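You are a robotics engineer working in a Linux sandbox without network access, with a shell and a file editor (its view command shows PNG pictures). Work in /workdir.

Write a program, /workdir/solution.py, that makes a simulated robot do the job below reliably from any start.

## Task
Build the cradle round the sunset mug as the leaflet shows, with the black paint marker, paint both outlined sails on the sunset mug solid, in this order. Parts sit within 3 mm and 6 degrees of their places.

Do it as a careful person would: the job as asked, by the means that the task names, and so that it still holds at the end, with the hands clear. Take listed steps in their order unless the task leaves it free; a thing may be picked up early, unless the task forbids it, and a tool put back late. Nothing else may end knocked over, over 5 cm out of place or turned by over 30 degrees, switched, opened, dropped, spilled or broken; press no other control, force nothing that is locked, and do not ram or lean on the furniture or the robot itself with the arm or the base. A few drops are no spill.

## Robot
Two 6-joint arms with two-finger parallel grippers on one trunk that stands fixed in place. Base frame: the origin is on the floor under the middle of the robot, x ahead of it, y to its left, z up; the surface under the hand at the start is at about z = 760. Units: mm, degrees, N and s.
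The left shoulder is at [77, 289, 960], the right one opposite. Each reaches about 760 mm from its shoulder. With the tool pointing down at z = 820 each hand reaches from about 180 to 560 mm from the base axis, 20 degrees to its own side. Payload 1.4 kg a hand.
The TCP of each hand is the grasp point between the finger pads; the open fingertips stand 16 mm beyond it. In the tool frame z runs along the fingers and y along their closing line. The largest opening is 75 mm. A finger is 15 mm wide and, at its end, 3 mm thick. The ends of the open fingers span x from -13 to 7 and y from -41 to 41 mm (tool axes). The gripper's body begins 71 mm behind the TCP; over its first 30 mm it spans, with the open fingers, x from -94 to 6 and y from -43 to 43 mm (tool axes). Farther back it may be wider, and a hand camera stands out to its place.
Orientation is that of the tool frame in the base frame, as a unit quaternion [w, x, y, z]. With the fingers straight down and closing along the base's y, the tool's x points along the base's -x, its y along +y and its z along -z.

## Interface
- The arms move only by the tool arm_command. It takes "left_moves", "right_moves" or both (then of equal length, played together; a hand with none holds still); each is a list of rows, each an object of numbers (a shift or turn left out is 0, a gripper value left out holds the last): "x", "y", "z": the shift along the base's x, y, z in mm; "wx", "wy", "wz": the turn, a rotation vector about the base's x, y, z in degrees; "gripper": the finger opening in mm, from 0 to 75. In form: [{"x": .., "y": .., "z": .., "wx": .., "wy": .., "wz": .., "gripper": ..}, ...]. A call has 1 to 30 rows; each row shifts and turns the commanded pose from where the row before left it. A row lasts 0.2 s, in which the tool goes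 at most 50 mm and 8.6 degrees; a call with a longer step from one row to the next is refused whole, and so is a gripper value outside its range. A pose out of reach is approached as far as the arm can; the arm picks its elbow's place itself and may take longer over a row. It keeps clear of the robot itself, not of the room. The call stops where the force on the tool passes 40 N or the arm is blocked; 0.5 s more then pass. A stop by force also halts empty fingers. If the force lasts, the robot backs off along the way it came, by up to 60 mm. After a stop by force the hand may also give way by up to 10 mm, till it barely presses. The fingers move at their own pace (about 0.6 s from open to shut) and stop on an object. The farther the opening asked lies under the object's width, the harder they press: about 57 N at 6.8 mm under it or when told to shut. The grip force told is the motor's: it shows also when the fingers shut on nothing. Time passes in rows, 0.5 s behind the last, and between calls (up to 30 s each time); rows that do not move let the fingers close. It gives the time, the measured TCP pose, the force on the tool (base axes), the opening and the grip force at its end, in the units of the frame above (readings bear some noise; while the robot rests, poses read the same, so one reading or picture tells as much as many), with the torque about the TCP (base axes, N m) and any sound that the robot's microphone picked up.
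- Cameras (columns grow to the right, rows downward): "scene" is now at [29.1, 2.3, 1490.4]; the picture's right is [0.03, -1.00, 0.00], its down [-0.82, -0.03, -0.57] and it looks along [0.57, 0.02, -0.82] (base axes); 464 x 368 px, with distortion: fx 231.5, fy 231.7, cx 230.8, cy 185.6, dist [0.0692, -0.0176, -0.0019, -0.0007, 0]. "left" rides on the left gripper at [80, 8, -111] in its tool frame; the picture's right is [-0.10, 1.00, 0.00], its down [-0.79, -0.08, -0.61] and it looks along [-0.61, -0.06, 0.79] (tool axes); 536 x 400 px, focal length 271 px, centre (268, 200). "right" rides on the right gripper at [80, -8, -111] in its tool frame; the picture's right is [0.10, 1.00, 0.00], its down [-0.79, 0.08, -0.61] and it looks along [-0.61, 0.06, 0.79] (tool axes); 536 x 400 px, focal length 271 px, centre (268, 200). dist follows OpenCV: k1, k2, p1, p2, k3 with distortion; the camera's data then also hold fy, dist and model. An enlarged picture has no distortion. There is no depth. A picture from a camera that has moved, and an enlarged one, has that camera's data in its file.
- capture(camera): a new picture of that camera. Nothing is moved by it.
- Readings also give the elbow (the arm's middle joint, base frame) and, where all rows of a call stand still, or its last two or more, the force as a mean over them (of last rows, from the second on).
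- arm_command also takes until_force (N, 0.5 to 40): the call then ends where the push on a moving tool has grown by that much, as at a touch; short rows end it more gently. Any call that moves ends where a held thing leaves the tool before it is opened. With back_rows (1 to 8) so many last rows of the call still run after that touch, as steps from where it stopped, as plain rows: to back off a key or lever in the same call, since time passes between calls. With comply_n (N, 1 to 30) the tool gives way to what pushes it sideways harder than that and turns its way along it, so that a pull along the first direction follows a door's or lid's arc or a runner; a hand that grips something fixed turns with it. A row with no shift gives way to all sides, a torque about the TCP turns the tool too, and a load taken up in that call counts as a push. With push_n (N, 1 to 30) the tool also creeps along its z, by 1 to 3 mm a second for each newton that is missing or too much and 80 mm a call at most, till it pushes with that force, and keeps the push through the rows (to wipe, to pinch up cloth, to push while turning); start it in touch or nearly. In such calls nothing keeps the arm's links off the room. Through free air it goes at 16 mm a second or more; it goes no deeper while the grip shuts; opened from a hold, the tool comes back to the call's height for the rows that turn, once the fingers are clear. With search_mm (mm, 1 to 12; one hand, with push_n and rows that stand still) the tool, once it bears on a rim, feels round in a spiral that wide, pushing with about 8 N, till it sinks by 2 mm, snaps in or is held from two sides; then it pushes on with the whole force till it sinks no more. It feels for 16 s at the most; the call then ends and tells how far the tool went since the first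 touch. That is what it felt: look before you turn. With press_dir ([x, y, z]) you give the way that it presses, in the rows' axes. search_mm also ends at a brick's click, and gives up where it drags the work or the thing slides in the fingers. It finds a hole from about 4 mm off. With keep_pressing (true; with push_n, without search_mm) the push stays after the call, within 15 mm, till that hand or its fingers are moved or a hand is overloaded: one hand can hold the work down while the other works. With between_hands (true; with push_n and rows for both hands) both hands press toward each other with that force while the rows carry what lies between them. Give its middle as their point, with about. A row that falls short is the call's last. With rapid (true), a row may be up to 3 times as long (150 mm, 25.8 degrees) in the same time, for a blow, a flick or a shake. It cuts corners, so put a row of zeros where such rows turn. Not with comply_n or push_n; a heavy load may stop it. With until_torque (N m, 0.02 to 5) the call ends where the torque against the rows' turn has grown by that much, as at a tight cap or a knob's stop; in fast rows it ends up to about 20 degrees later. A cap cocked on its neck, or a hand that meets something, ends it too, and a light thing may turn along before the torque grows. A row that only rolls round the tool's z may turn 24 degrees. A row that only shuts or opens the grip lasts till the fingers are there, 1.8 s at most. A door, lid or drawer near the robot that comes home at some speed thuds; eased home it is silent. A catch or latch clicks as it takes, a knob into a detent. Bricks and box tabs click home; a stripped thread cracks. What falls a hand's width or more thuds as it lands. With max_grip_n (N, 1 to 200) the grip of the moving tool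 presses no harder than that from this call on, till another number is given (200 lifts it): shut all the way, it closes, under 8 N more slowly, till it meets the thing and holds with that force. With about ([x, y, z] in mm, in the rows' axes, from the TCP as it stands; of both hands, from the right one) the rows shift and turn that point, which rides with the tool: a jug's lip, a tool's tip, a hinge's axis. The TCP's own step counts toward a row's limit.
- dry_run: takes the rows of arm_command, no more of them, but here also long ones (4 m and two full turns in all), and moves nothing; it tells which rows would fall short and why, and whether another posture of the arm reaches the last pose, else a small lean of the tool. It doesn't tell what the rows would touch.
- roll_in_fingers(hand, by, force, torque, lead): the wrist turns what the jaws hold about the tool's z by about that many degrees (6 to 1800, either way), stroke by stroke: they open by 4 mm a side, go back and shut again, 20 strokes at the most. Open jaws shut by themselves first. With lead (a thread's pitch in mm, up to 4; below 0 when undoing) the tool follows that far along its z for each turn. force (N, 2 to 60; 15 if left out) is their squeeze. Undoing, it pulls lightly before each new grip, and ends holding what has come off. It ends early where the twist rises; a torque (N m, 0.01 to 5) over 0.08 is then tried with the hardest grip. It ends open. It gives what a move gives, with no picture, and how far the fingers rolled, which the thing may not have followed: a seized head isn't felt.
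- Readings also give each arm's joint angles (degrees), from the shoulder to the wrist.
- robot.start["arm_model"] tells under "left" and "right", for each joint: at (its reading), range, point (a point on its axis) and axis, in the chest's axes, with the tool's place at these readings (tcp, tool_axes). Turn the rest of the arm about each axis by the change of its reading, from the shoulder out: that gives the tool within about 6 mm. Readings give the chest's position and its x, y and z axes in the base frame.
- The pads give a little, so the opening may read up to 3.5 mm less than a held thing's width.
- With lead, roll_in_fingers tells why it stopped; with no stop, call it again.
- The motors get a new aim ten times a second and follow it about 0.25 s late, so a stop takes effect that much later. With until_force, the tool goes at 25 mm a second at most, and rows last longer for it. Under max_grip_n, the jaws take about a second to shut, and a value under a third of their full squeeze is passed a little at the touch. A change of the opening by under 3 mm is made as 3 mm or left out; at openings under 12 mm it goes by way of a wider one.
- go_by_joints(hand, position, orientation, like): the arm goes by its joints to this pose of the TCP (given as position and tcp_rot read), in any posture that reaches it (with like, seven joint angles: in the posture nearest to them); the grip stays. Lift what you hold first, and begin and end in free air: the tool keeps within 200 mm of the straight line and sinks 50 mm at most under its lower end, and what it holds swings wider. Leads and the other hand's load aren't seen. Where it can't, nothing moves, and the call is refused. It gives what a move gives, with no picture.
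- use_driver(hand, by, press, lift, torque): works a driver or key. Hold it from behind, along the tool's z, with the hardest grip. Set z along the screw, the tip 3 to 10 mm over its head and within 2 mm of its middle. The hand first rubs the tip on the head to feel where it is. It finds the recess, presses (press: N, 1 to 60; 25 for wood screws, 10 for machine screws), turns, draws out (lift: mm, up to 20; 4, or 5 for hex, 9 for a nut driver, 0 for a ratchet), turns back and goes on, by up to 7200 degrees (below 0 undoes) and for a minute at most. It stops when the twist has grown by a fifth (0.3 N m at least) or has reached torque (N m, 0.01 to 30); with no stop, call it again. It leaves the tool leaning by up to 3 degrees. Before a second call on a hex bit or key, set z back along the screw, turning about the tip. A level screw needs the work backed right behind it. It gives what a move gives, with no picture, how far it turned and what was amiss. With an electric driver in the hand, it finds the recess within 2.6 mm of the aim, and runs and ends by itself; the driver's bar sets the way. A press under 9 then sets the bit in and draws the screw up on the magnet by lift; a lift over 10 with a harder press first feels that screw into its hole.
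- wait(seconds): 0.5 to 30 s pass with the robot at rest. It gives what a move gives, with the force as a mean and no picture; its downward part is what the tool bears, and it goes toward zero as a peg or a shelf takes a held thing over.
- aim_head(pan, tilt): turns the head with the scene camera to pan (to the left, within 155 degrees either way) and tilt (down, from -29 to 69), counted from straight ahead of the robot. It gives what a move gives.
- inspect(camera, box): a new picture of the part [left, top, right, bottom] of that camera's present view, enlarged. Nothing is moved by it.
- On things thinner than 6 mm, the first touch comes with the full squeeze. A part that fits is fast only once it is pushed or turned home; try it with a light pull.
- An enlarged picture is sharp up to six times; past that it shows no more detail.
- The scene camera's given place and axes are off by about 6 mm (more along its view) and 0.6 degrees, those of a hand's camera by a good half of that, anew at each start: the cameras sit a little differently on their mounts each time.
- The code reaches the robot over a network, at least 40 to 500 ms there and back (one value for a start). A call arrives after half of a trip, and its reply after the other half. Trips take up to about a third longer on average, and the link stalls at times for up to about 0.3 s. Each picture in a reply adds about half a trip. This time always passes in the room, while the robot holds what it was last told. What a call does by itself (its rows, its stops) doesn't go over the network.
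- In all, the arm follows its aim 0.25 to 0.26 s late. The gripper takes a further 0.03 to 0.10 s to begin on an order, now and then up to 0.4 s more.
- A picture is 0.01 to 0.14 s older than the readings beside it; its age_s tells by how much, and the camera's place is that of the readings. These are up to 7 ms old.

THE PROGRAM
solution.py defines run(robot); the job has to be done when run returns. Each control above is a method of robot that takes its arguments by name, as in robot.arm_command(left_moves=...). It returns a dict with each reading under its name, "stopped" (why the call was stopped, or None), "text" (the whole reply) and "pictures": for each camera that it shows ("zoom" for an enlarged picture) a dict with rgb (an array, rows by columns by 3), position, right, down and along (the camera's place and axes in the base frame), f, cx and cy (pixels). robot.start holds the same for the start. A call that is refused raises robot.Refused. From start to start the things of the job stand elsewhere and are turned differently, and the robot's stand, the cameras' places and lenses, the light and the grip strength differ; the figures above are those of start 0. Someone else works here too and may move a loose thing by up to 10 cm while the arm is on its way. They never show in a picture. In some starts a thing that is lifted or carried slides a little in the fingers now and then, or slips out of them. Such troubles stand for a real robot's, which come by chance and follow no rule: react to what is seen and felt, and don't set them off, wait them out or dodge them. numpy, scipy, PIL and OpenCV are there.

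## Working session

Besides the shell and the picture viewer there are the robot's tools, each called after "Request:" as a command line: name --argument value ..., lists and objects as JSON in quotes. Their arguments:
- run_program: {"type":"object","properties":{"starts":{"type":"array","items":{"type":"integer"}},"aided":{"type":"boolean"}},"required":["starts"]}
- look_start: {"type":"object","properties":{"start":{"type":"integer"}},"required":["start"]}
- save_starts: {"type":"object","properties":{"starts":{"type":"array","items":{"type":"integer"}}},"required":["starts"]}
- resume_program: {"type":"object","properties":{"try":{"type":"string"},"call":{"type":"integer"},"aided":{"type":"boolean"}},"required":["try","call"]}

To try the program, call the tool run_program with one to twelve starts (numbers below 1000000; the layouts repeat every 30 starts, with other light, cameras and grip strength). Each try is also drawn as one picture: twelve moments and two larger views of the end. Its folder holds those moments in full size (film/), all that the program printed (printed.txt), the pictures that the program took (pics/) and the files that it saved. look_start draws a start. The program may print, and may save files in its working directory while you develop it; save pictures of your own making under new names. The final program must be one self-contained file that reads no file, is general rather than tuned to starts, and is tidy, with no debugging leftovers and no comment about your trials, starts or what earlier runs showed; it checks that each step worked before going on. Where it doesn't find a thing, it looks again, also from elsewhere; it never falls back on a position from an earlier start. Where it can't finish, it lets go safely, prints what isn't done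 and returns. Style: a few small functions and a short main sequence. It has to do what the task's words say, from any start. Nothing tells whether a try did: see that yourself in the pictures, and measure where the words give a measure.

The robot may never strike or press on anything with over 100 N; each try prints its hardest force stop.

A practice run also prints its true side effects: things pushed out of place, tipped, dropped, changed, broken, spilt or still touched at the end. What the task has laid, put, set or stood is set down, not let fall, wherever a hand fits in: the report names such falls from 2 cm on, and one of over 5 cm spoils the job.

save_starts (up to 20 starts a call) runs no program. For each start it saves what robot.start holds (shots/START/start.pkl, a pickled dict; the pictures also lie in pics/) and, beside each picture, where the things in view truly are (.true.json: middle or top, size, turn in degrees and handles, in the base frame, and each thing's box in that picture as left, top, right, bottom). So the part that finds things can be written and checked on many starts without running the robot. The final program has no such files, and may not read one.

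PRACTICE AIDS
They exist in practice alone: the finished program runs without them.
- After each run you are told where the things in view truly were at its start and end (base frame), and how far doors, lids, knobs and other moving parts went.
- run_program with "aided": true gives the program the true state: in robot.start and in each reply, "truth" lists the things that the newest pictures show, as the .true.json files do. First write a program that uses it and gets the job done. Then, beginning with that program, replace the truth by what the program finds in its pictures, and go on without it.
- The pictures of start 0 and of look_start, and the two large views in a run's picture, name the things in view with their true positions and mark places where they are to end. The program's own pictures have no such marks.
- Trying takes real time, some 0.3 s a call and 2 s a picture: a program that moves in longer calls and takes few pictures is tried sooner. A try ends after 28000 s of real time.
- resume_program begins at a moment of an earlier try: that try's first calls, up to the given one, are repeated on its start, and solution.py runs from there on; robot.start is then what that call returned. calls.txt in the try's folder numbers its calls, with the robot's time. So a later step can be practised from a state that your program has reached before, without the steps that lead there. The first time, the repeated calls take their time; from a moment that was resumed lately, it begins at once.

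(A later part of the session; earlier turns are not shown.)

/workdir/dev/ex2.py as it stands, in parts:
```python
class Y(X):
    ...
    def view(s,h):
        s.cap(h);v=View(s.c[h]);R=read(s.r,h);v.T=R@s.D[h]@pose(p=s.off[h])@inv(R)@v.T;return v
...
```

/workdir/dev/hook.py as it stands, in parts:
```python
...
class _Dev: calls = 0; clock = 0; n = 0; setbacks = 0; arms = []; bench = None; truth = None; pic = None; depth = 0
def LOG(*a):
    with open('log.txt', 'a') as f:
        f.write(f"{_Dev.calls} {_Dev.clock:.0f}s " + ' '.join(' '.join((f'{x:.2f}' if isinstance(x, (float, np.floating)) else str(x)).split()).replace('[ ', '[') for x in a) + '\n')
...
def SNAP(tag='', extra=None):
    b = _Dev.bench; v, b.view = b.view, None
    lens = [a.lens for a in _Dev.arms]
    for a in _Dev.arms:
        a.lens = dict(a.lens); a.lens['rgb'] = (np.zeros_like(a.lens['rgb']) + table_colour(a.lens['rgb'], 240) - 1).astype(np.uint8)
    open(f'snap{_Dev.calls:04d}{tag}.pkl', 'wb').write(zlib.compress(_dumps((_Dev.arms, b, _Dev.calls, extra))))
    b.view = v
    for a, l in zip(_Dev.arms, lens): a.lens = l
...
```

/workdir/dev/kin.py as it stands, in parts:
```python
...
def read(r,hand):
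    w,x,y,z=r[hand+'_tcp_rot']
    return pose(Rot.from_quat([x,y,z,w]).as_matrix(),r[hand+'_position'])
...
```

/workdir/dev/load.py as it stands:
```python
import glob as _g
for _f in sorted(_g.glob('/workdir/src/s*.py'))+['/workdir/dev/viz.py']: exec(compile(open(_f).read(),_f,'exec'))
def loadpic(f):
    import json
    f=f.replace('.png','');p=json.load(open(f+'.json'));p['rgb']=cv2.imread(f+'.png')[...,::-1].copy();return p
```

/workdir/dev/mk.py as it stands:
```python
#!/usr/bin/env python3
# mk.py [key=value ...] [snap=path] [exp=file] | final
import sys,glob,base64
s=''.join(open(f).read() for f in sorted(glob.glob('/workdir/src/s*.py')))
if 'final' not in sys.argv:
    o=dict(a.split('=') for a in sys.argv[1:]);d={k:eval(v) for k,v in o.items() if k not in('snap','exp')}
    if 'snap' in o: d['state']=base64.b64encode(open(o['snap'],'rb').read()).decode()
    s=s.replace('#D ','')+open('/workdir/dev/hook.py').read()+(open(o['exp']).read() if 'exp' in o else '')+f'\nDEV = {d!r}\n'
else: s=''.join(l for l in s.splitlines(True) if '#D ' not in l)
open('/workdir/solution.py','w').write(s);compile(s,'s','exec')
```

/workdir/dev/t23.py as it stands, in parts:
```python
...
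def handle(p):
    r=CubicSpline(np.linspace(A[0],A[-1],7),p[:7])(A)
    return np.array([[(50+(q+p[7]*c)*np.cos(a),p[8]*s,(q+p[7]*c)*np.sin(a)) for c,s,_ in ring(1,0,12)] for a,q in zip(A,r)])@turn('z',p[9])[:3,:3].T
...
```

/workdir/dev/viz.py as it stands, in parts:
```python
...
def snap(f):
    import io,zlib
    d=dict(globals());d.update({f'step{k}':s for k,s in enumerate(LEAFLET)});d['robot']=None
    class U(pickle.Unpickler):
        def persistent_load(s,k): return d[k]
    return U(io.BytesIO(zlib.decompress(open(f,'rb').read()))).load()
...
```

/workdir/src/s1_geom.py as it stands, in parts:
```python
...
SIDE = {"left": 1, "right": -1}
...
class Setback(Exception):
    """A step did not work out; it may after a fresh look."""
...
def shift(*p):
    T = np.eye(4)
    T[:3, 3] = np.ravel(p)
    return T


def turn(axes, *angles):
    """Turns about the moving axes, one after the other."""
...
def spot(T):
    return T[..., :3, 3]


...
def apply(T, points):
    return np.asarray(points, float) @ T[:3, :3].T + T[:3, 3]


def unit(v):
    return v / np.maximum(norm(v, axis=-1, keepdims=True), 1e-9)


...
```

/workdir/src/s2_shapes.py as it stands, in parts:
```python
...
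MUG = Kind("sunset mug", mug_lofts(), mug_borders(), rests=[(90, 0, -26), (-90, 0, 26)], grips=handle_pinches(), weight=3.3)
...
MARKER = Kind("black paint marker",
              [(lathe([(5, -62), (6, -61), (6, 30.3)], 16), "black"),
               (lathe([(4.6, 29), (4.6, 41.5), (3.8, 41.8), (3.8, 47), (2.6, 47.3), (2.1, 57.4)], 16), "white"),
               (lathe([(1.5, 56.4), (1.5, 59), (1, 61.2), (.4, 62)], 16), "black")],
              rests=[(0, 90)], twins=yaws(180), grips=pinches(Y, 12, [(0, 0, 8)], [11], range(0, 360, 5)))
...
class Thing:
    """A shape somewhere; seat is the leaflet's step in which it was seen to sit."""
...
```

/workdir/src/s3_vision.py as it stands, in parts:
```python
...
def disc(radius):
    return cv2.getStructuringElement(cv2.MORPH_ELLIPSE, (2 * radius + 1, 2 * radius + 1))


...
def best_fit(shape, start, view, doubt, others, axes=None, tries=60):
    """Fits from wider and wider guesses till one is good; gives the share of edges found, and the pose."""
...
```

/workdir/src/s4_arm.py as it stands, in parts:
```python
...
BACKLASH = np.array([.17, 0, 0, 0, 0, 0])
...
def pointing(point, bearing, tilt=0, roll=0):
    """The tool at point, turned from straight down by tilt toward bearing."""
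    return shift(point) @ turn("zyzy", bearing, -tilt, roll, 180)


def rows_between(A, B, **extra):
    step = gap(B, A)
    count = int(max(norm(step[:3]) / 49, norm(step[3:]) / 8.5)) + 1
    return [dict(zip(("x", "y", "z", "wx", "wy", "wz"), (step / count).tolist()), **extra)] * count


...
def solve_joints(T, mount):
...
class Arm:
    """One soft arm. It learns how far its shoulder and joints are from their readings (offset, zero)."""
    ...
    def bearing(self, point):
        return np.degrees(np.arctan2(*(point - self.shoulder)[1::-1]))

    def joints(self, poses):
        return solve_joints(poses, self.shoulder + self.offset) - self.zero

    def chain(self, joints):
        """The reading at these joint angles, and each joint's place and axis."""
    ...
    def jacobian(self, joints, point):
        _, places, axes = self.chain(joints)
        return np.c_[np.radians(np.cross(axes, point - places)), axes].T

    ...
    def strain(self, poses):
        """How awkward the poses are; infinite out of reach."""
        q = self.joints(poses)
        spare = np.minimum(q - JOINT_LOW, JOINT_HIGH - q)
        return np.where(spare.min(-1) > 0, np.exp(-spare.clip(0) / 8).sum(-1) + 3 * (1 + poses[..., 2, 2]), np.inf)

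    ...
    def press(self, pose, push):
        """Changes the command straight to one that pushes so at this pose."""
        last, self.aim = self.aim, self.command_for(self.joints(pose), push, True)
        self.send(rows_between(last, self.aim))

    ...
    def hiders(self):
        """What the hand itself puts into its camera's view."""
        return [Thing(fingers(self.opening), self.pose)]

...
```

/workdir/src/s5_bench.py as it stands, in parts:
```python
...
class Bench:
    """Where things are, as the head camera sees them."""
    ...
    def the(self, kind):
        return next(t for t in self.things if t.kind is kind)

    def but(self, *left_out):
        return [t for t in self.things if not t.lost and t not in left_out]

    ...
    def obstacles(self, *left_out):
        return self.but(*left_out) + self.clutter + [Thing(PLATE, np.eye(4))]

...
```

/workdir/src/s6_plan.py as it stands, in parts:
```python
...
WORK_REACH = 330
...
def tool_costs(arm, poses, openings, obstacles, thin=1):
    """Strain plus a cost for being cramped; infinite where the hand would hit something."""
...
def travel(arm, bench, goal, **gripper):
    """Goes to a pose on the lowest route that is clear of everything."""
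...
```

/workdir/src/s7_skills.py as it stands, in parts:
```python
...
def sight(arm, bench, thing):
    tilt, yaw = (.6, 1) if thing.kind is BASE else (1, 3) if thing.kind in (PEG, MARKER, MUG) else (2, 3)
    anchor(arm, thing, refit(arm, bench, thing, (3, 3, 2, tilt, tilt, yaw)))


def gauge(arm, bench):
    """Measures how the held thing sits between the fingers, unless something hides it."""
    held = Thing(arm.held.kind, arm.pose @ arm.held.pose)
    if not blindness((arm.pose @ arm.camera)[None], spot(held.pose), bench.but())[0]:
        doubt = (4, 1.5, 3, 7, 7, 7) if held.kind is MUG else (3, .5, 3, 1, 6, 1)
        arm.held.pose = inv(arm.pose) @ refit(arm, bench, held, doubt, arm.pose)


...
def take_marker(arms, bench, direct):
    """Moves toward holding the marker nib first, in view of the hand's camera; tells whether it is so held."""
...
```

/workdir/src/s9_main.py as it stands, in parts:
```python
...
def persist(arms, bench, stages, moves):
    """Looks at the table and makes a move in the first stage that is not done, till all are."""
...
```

View /workdir/pics/m.png

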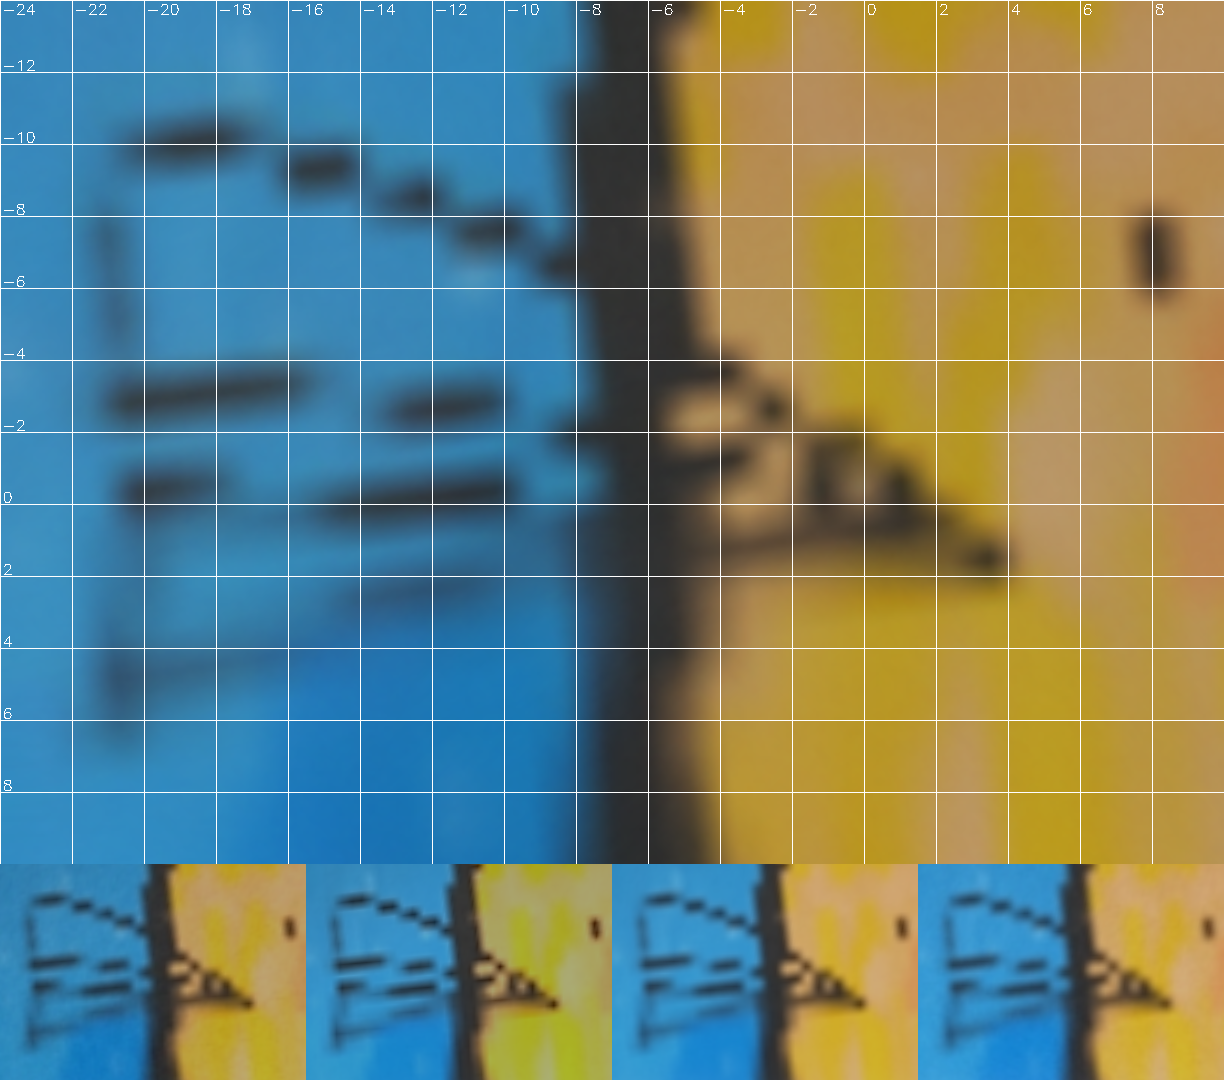

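```bash
cd /workdir/dev
cat > ../src/s8_paint.py <<'E'
# ---------------------------------------------------------------- painting

# The sails' outlines on the mug's print: along its axis, and round it toward the handle.
SAILS = [[(-20.8, -3), (-20.8, -10.2), (-18.8, -10), (-15.2, -9.3), (-10.4, -7.6), (-4.2, -3.7), (3.7, 1.3), (3.4, 1.8),
          (-4.5, -1.1), (-11.6, -2.7), (-18, -3.1)],
         [(-20.7, -.4), (-12.5, -.1), (-3, .8), (.5, 1), (.5, 1.7), (-5, 1.7), (-9, 1.9), (-13, 2.7), (-17, 4), (-20.7, 5.7)]]
CHART, CHART_SIZE, DOTS = np.array([-26, -15]), (260, 350), 10  # the print's unrolled part: corner, pixels, pixels a mm
NIB, NIB_RADIUS, PITCH = (0, 0, 61.2), .8, .75


def on_mug(pixels, lift=0.):
    u, w = np.moveaxis(np.asarray(pixels) / DOTS + CHART, -1, 0)
    return np.stack([(41 + lift) * np.sin(w / 41), (41 + lift) * np.cos(w / 41), u], -1)


def sail_masks():
    return [cv2.fillPoly(np.zeros(CHART_SIZE, np.uint8), [np.int32((sail - CHART) * DOTS + .5)], 1) for sail in SAILS]


class Pen:
    """Moves the held marker's nib by three joints alone, so that the others' friction keeps them still.

    The first joint sweeps it along the mug, the elbow draws it nearer and the soft wrist rests it on the glaze."""

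    def __init__(self, arm, bench):
        self.arm, self.bench, self.mug = arm, bench, bench.the(MUG)
        self.down, self.depth, self.slip = False, 0, np.zeros(2)
        arm.offset = arm.calibrated_offset
        travel(arm, bench, self.stance(25))
        sight(arm, bench, self.mug)
        gauge(arm, bench)
        travel(arm, bench, self.stance(7))
        arm.lean *= 0
        arm.press(arm.pose, np.zeros(3))
        self.command = solve_joints(arm.aim, arm.shoulder)
        self.sag = (self.command - solve_joints(arm.reading, arm.shoulder))[3]
        self.look()

    def stance(self, height):
        """The tool's pose with the nib over the sails, seen from the side, ahead of the wrist."""
        arm, point = self.arm, apply(self.mug.pose, on_mug((140, 90), height))
        nib = apply(arm.held.pose, NIB)
        aside = turn("y", -np.degrees(np.arctan2(nib[0] + 44, nib[2] + 166.3))) @ shift(-nib)
        poses = np.array([pointing(point, arm.bearing(point), 33, roll) @ aside for roll in (DEV['roll'],)])
        return poses[arm.strain(poses).argmin()]

    def look(self):
        """Finds the mug and the marker in a new picture, and from them the nib."""
        arm, mug = self.arm, self.mug
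        marker = Thing(MARKER, arm.pose @ arm.held.pose)
        self.view = arm.look(mug.corners, 4)
        held, pose = best_fit(MARKER, marker.pose, self.view, (1, .3, 1, .5, 2, .5), arm.hiders(), arm.pose, 15)
        share, self.seen = best_fit(MUG, mug.pose, self.view, (1, 1, 1, .05, .05, .05), self.bench.but(mug) + arm.hiders() + [marker], tries=3)
        if min(held, share) < .4:
            raise Setback("the marker or the mug is not seen where it should be")
        #D LOG('   look', held, share, 'mug', spot(self.seen) - spot(mug.pose), 'nib', apply(inv(arm.pose) @ pose, NIB))
        arm.held.pose = inv(arm.pose) @ pose
        arm.offset = arm.offset + spot(mug.pose) - spot(self.seen)
        nib = apply(arm.pose @ arm.held.pose, NIB)
        ray = unit(nib - spot(arm.pose @ arm.camera))
        if self.down:
            self.depth = self.way_to_glaze(nib, ray)
        self.nib = nib + self.depth * ray
        self.moves = arm.jacobian(arm.joints(arm.pose), self.nib)[:3, [0, 2, 3]]
        #D _Dev.rec.append(dict(call=_Dev.calls, cam=self.view.pose, seen=self.seen, marker=pose, down=self.down, command=self.command.copy(), q=solve_joints(arm.reading, arm.shoulder), nib=apply(inv(mug.pose), self.nib), at=self.polar(self.nib), depth=self.depth))

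    def way_to_glaze(self, point, direction):
        out = apply(inv(self.mug.pose), point) * (1, 1, 0)
        return (41 + NIB_RADIUS - norm(out)) / (direction @ self.mug.pose[:3, :3] @ unit(out))

    def polar(self, points):
        """How far round the shoulder, and how far from it."""
        x, y, _ = (points - self.arm.shoulder).T
        return np.stack([WORK_REACH * np.arctan2(y, x), np.hypot(x, y)], -1)

    def send(self, *changes):
        """Changes the three joints' commands, step by step."""
        arm, rows = self.arm, []
        for change in changes:
            count = int(abs(np.array(change)).max() / .45) + 1
            for _ in range(count):
                self.command[[0, 2, 3]] += np.array(change) / count
                last, arm.aim = arm.aim, arm.chain(self.command)[0]
                rows += rows_between(last, arm.aim)
        arm.send(rows + [{"x": 0}])

    def wrist_for(self, change):
        """The change of the wrist's command that asks for this much more than it reads."""
        return solve_joints(self.arm.reading, self.arm.shoulder)[3] + self.sag + change - self.command[3]

    def take_up(self, joint, way):
        """Most of the play that a joint's command has to cross before the joint turns this way."""
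        arm, turned = self.arm, way - self.arm.lean[joint] if way else 0
        arm.lean[joint] += turned
        return turned * .75 * (arm.friction[joint] + BACKLASH[joint])

    def move(self, goal):
        """Takes the nib, or the place where it would land, to these polar coordinates without passing them."""
        ways = None
        for _ in range(9):
            drop = self.way_to_glaze(self.nib, self.moves[:, 2])
            miss = goal - self.polar(self.nib + drop * self.moves[:, 2])
            ways = np.sign(miss) if ways is None or not self.down else ways
            #D LOG('  move', self.down, 'goal', goal, 'miss', miss, 'drop', drop, 'depth', self.depth, 'cmd-q', 10 * (self.command - solve_joints(self.arm.reading, self.arm.shoulder)))
            miss *= (miss * ways > (.35, .2)) & (True, miss[1] < 0 or not self.down)
            if not miss.any():
                return
            out = unit((self.nib - self.arm.shoulder) * (1, 1, 0))
            step = miss[0] * np.cross(Z, out) + miss[1] * out
            step += Z * self.way_to_glaze(self.nib + drop * self.moves[:, 2] + step, Z)
            sweep, draw, wrist = np.linalg.solve(self.moves, step) * np.r_[miss != 0, 1]
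            wrist = self.wrist_for(wrist + (DEV['press'] if self.down else drop - 1.8))
            self.send((self.take_up(0, np.sign(sweep)), self.take_up(2, np.sign(draw)), 0), (0, draw, wrist), (sweep, 0, 0))
            self.look()

    def lower(self):
        self.send((0, 0, self.wrist_for(self.way_to_glaze(self.nib, self.moves[:, 2]) + DEV['press'])))
        self.send((0, 0, self.wrist_for(DEV['press'])))
        self.down = True
        self.look()

    def lift(self):
        self.send((self.take_up(0, -self.arm.lean[0]), 0, 0), (0, 0, 0), (0, 0, self.wrist_for(-2.2)))
        self.down = False
        self.look()

    def hatch(self, mask):
        """Paints a patch of the chart in rows, from its far side."""
        places = self.polar(apply(self.mug.pose, on_mug(np.argwhere(mask)[:, ::-1] + self.slip, NIB_RADIUS)))
        far, near = places[:, 1].max() - .1, places[:, 1].min() + .1
        for k, row in enumerate(np.linspace(far, near, int((far - near) / PITCH + 1.7))):
            span = places[abs(places[:, 1] - row) < .2, 0]
            start, end = (span.min(), span.max())[::-1 if k % 2 else 1]
            if not self.down:
                self.move((start, row + 1.5))
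                self.move((start, row))
                self.lower()
            self.move((start, row))
            self.move((end, row))
        self.lift()


E
cat > x_paint.py <<'E'
_Dev.rec = []
def experiment(robot):
    arms, bench = [Arm(robot, side) for side in SIDE], Bench(robot)
    arm = arms[1]
    if not arm.held:
        persist(arms, bench, (lambda a, b: take_marker(a, b, True),), 5)
        SNAP('m')
    try:
        pen = Pen(arm, bench)
        pen.move(pen.polar(apply(pen.mug.pose, on_mug((100, 90), NIB_RADIUS)))); pen.lower(); pen.lift()
        for m in sail_masks(): pen.hatch(cv2.erode(m, disc(2)))
        travel(arm, bench, pen.stance(25)); pen.look()
    finally: pickle.dump((_Dev.rec, arm.lens), open('rec.pkl', 'wb'))
E
python3 mk.py snap=../runs/030_start7/snap0713.pkl exp=x_paint.py roll=90 press=1.1 setbacks=3 && python3 - <<'E'
exec(open('load.py').read())
arms,b,c,_=snap('../runs/030_start7/snap0713.pkl');arm=arms[1];mug=b.the(MUG)
nib=inv(MARKER.grips.hold)[:,:3,2];k=np.where((nib[:,0]>0)&(abs(nib[:,2]-.5)<.01))[0][0];arm.held=Thing(MARKER,inv(MARKER.grips.hold[k]));print(apply(arm.held.pose,NIB))
p=Pen.__new__(Pen);p.arm=arm;p.mug=mug
for r in (90,-90,75,-75):
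    DEV={'roll':r};T=p.stance(7);print(r,arm.joints(T).round(),tool_costs(arm,T[None],12,b.obstacles()),apply(inv(mug.pose),spot(T@arm.camera)).round(),(T@arm.held.pose)[:3,2],arm.friction)
E
```

```text
[46.07  0.   37.6 ]
90 [  5. -15. 136.  29.  25. -93.] [0.83] [  49.  152. -108.] [ 0.5  -0.54 -0.68] [0.48 0.61 0.36 0.33 0.26 0.36]
-90 [  5. -15. 137.  27. -23.  87.] [0.79] [ 67. 140.  84.] [ 0.37  0.64 -0.68] [0.48 0.61 0.36 0.33 0.26 0.36]
75 [  5. -16. 138.  21.  24. -77.] [0.93] [  70.  138. -107.] [ 0.37 -0.53 -0.76] [0.48 0.61 0.36 0.33 0.26 0.36]
-75 [  5. -16. 139.  20. -22.  71.] [0.93] [ 87. 127.  78.] [ 0.25  0.6  -0.76] [0.48 0.61 0.36 0.33 0.26 0.36]
```

Request:
resume_program --try "030_start7" --call 713

```text
start 7: the program ran to its end; ended at 2044 s after 342 calls; force stops 0; side effects: none; picture: runs/031_start7/film.png
truly, at the start (base frame, mm): vee block middle [476.0, 230.0, 792.0], turned -87.0 degrees; vee block middle [528.0, 233.0, 792.0], turned -87.0 degrees; stop peg middle [506.0, 154.0, 802.0], turned -87.0 degrees; stop peg middle [508.0, 110.0, 802.0], turned -87.0 degrees; stop peg middle [511.0, 66.0, 802.0], turned -87.0 degrees; hand rest middle [426.0, 386.0, 799.0], turned -92.0 degrees; cork pad middle [509.0, 418.0, 773.0], turned -95.0 degrees; sunset mug middle [640.0, -15.0, 792.0], turned -83.0 degrees; black paint marker middle [476.0, -72.0, 766.0], turned 151.0 degrees; small ware board middle [503.0, 213.0, 770.0], turned -87.0 degrees; wheel head middle [665.0, 300.0, 816.0], turned to -0.0 degrees (shut 0.0, open 360.0)
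truly, at the end (base frame, mm): vee block middle [390.0, -225.0, 795.0], turned -174.0 degrees; vee block middle [396.0, -285.0, 795.0], turned 6.0 degrees; stop peg middle [400.0, -313.0, 805.0], turned -165.0 degrees; stop peg middle [388.0, -199.0, 805.0], turned 22.0 degrees; stop peg middle [340.0, -293.0, 805.0], turned -103.0 degrees; hand rest middle [464.0, -260.0, 806.0], turned -174.0 degrees; cork pad middle [464.0, -260.0, 842.0], turned 6.0 degrees; sunset mug middle [372.0, -257.0, 844.0], turned 6.0 degrees; black paint marker middle [369.0, -226.0, 947.0], turned -26.0 degrees; nib of the black marker middle [401.0, -262.0, 904.0], slid to -0.0 (shut 0.0, open 3.0); cradle base middle [401.0, -255.0, 771.0], turned 6.0 degrees; cap of the black marker middle [544.0, -385.0, 766.0], turned -57.0 degrees; test tile middle [530.0, -540.0, 763.0], turned -82.0 degrees; cap of the grey marker middle [720.0, -357.0, 770.0], turned -50.0 degrees; red paint marker middle [660.0, -495.0, 766.0], turned 14.0 degrees; cap of the peach marker middle [743.0, -383.0, 770.0], turned -50.0 degrees
truly, parts that move: wheel head turns from 0 (shut) to 360 (open) degrees: -0 at the start, -0 to -0 on the way, -0 at the end; hair dryer switch slides from 0 (shut) to 16 (open) mm: -0 at the start, -0 to -0 on the way, -0 at the end; nib of the black marker slides from 0 (shut) to 3 (open) mm: -0 at the start, -0 to -0 on the way, -0 at the end
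clock 2043.3 calls 1055
```

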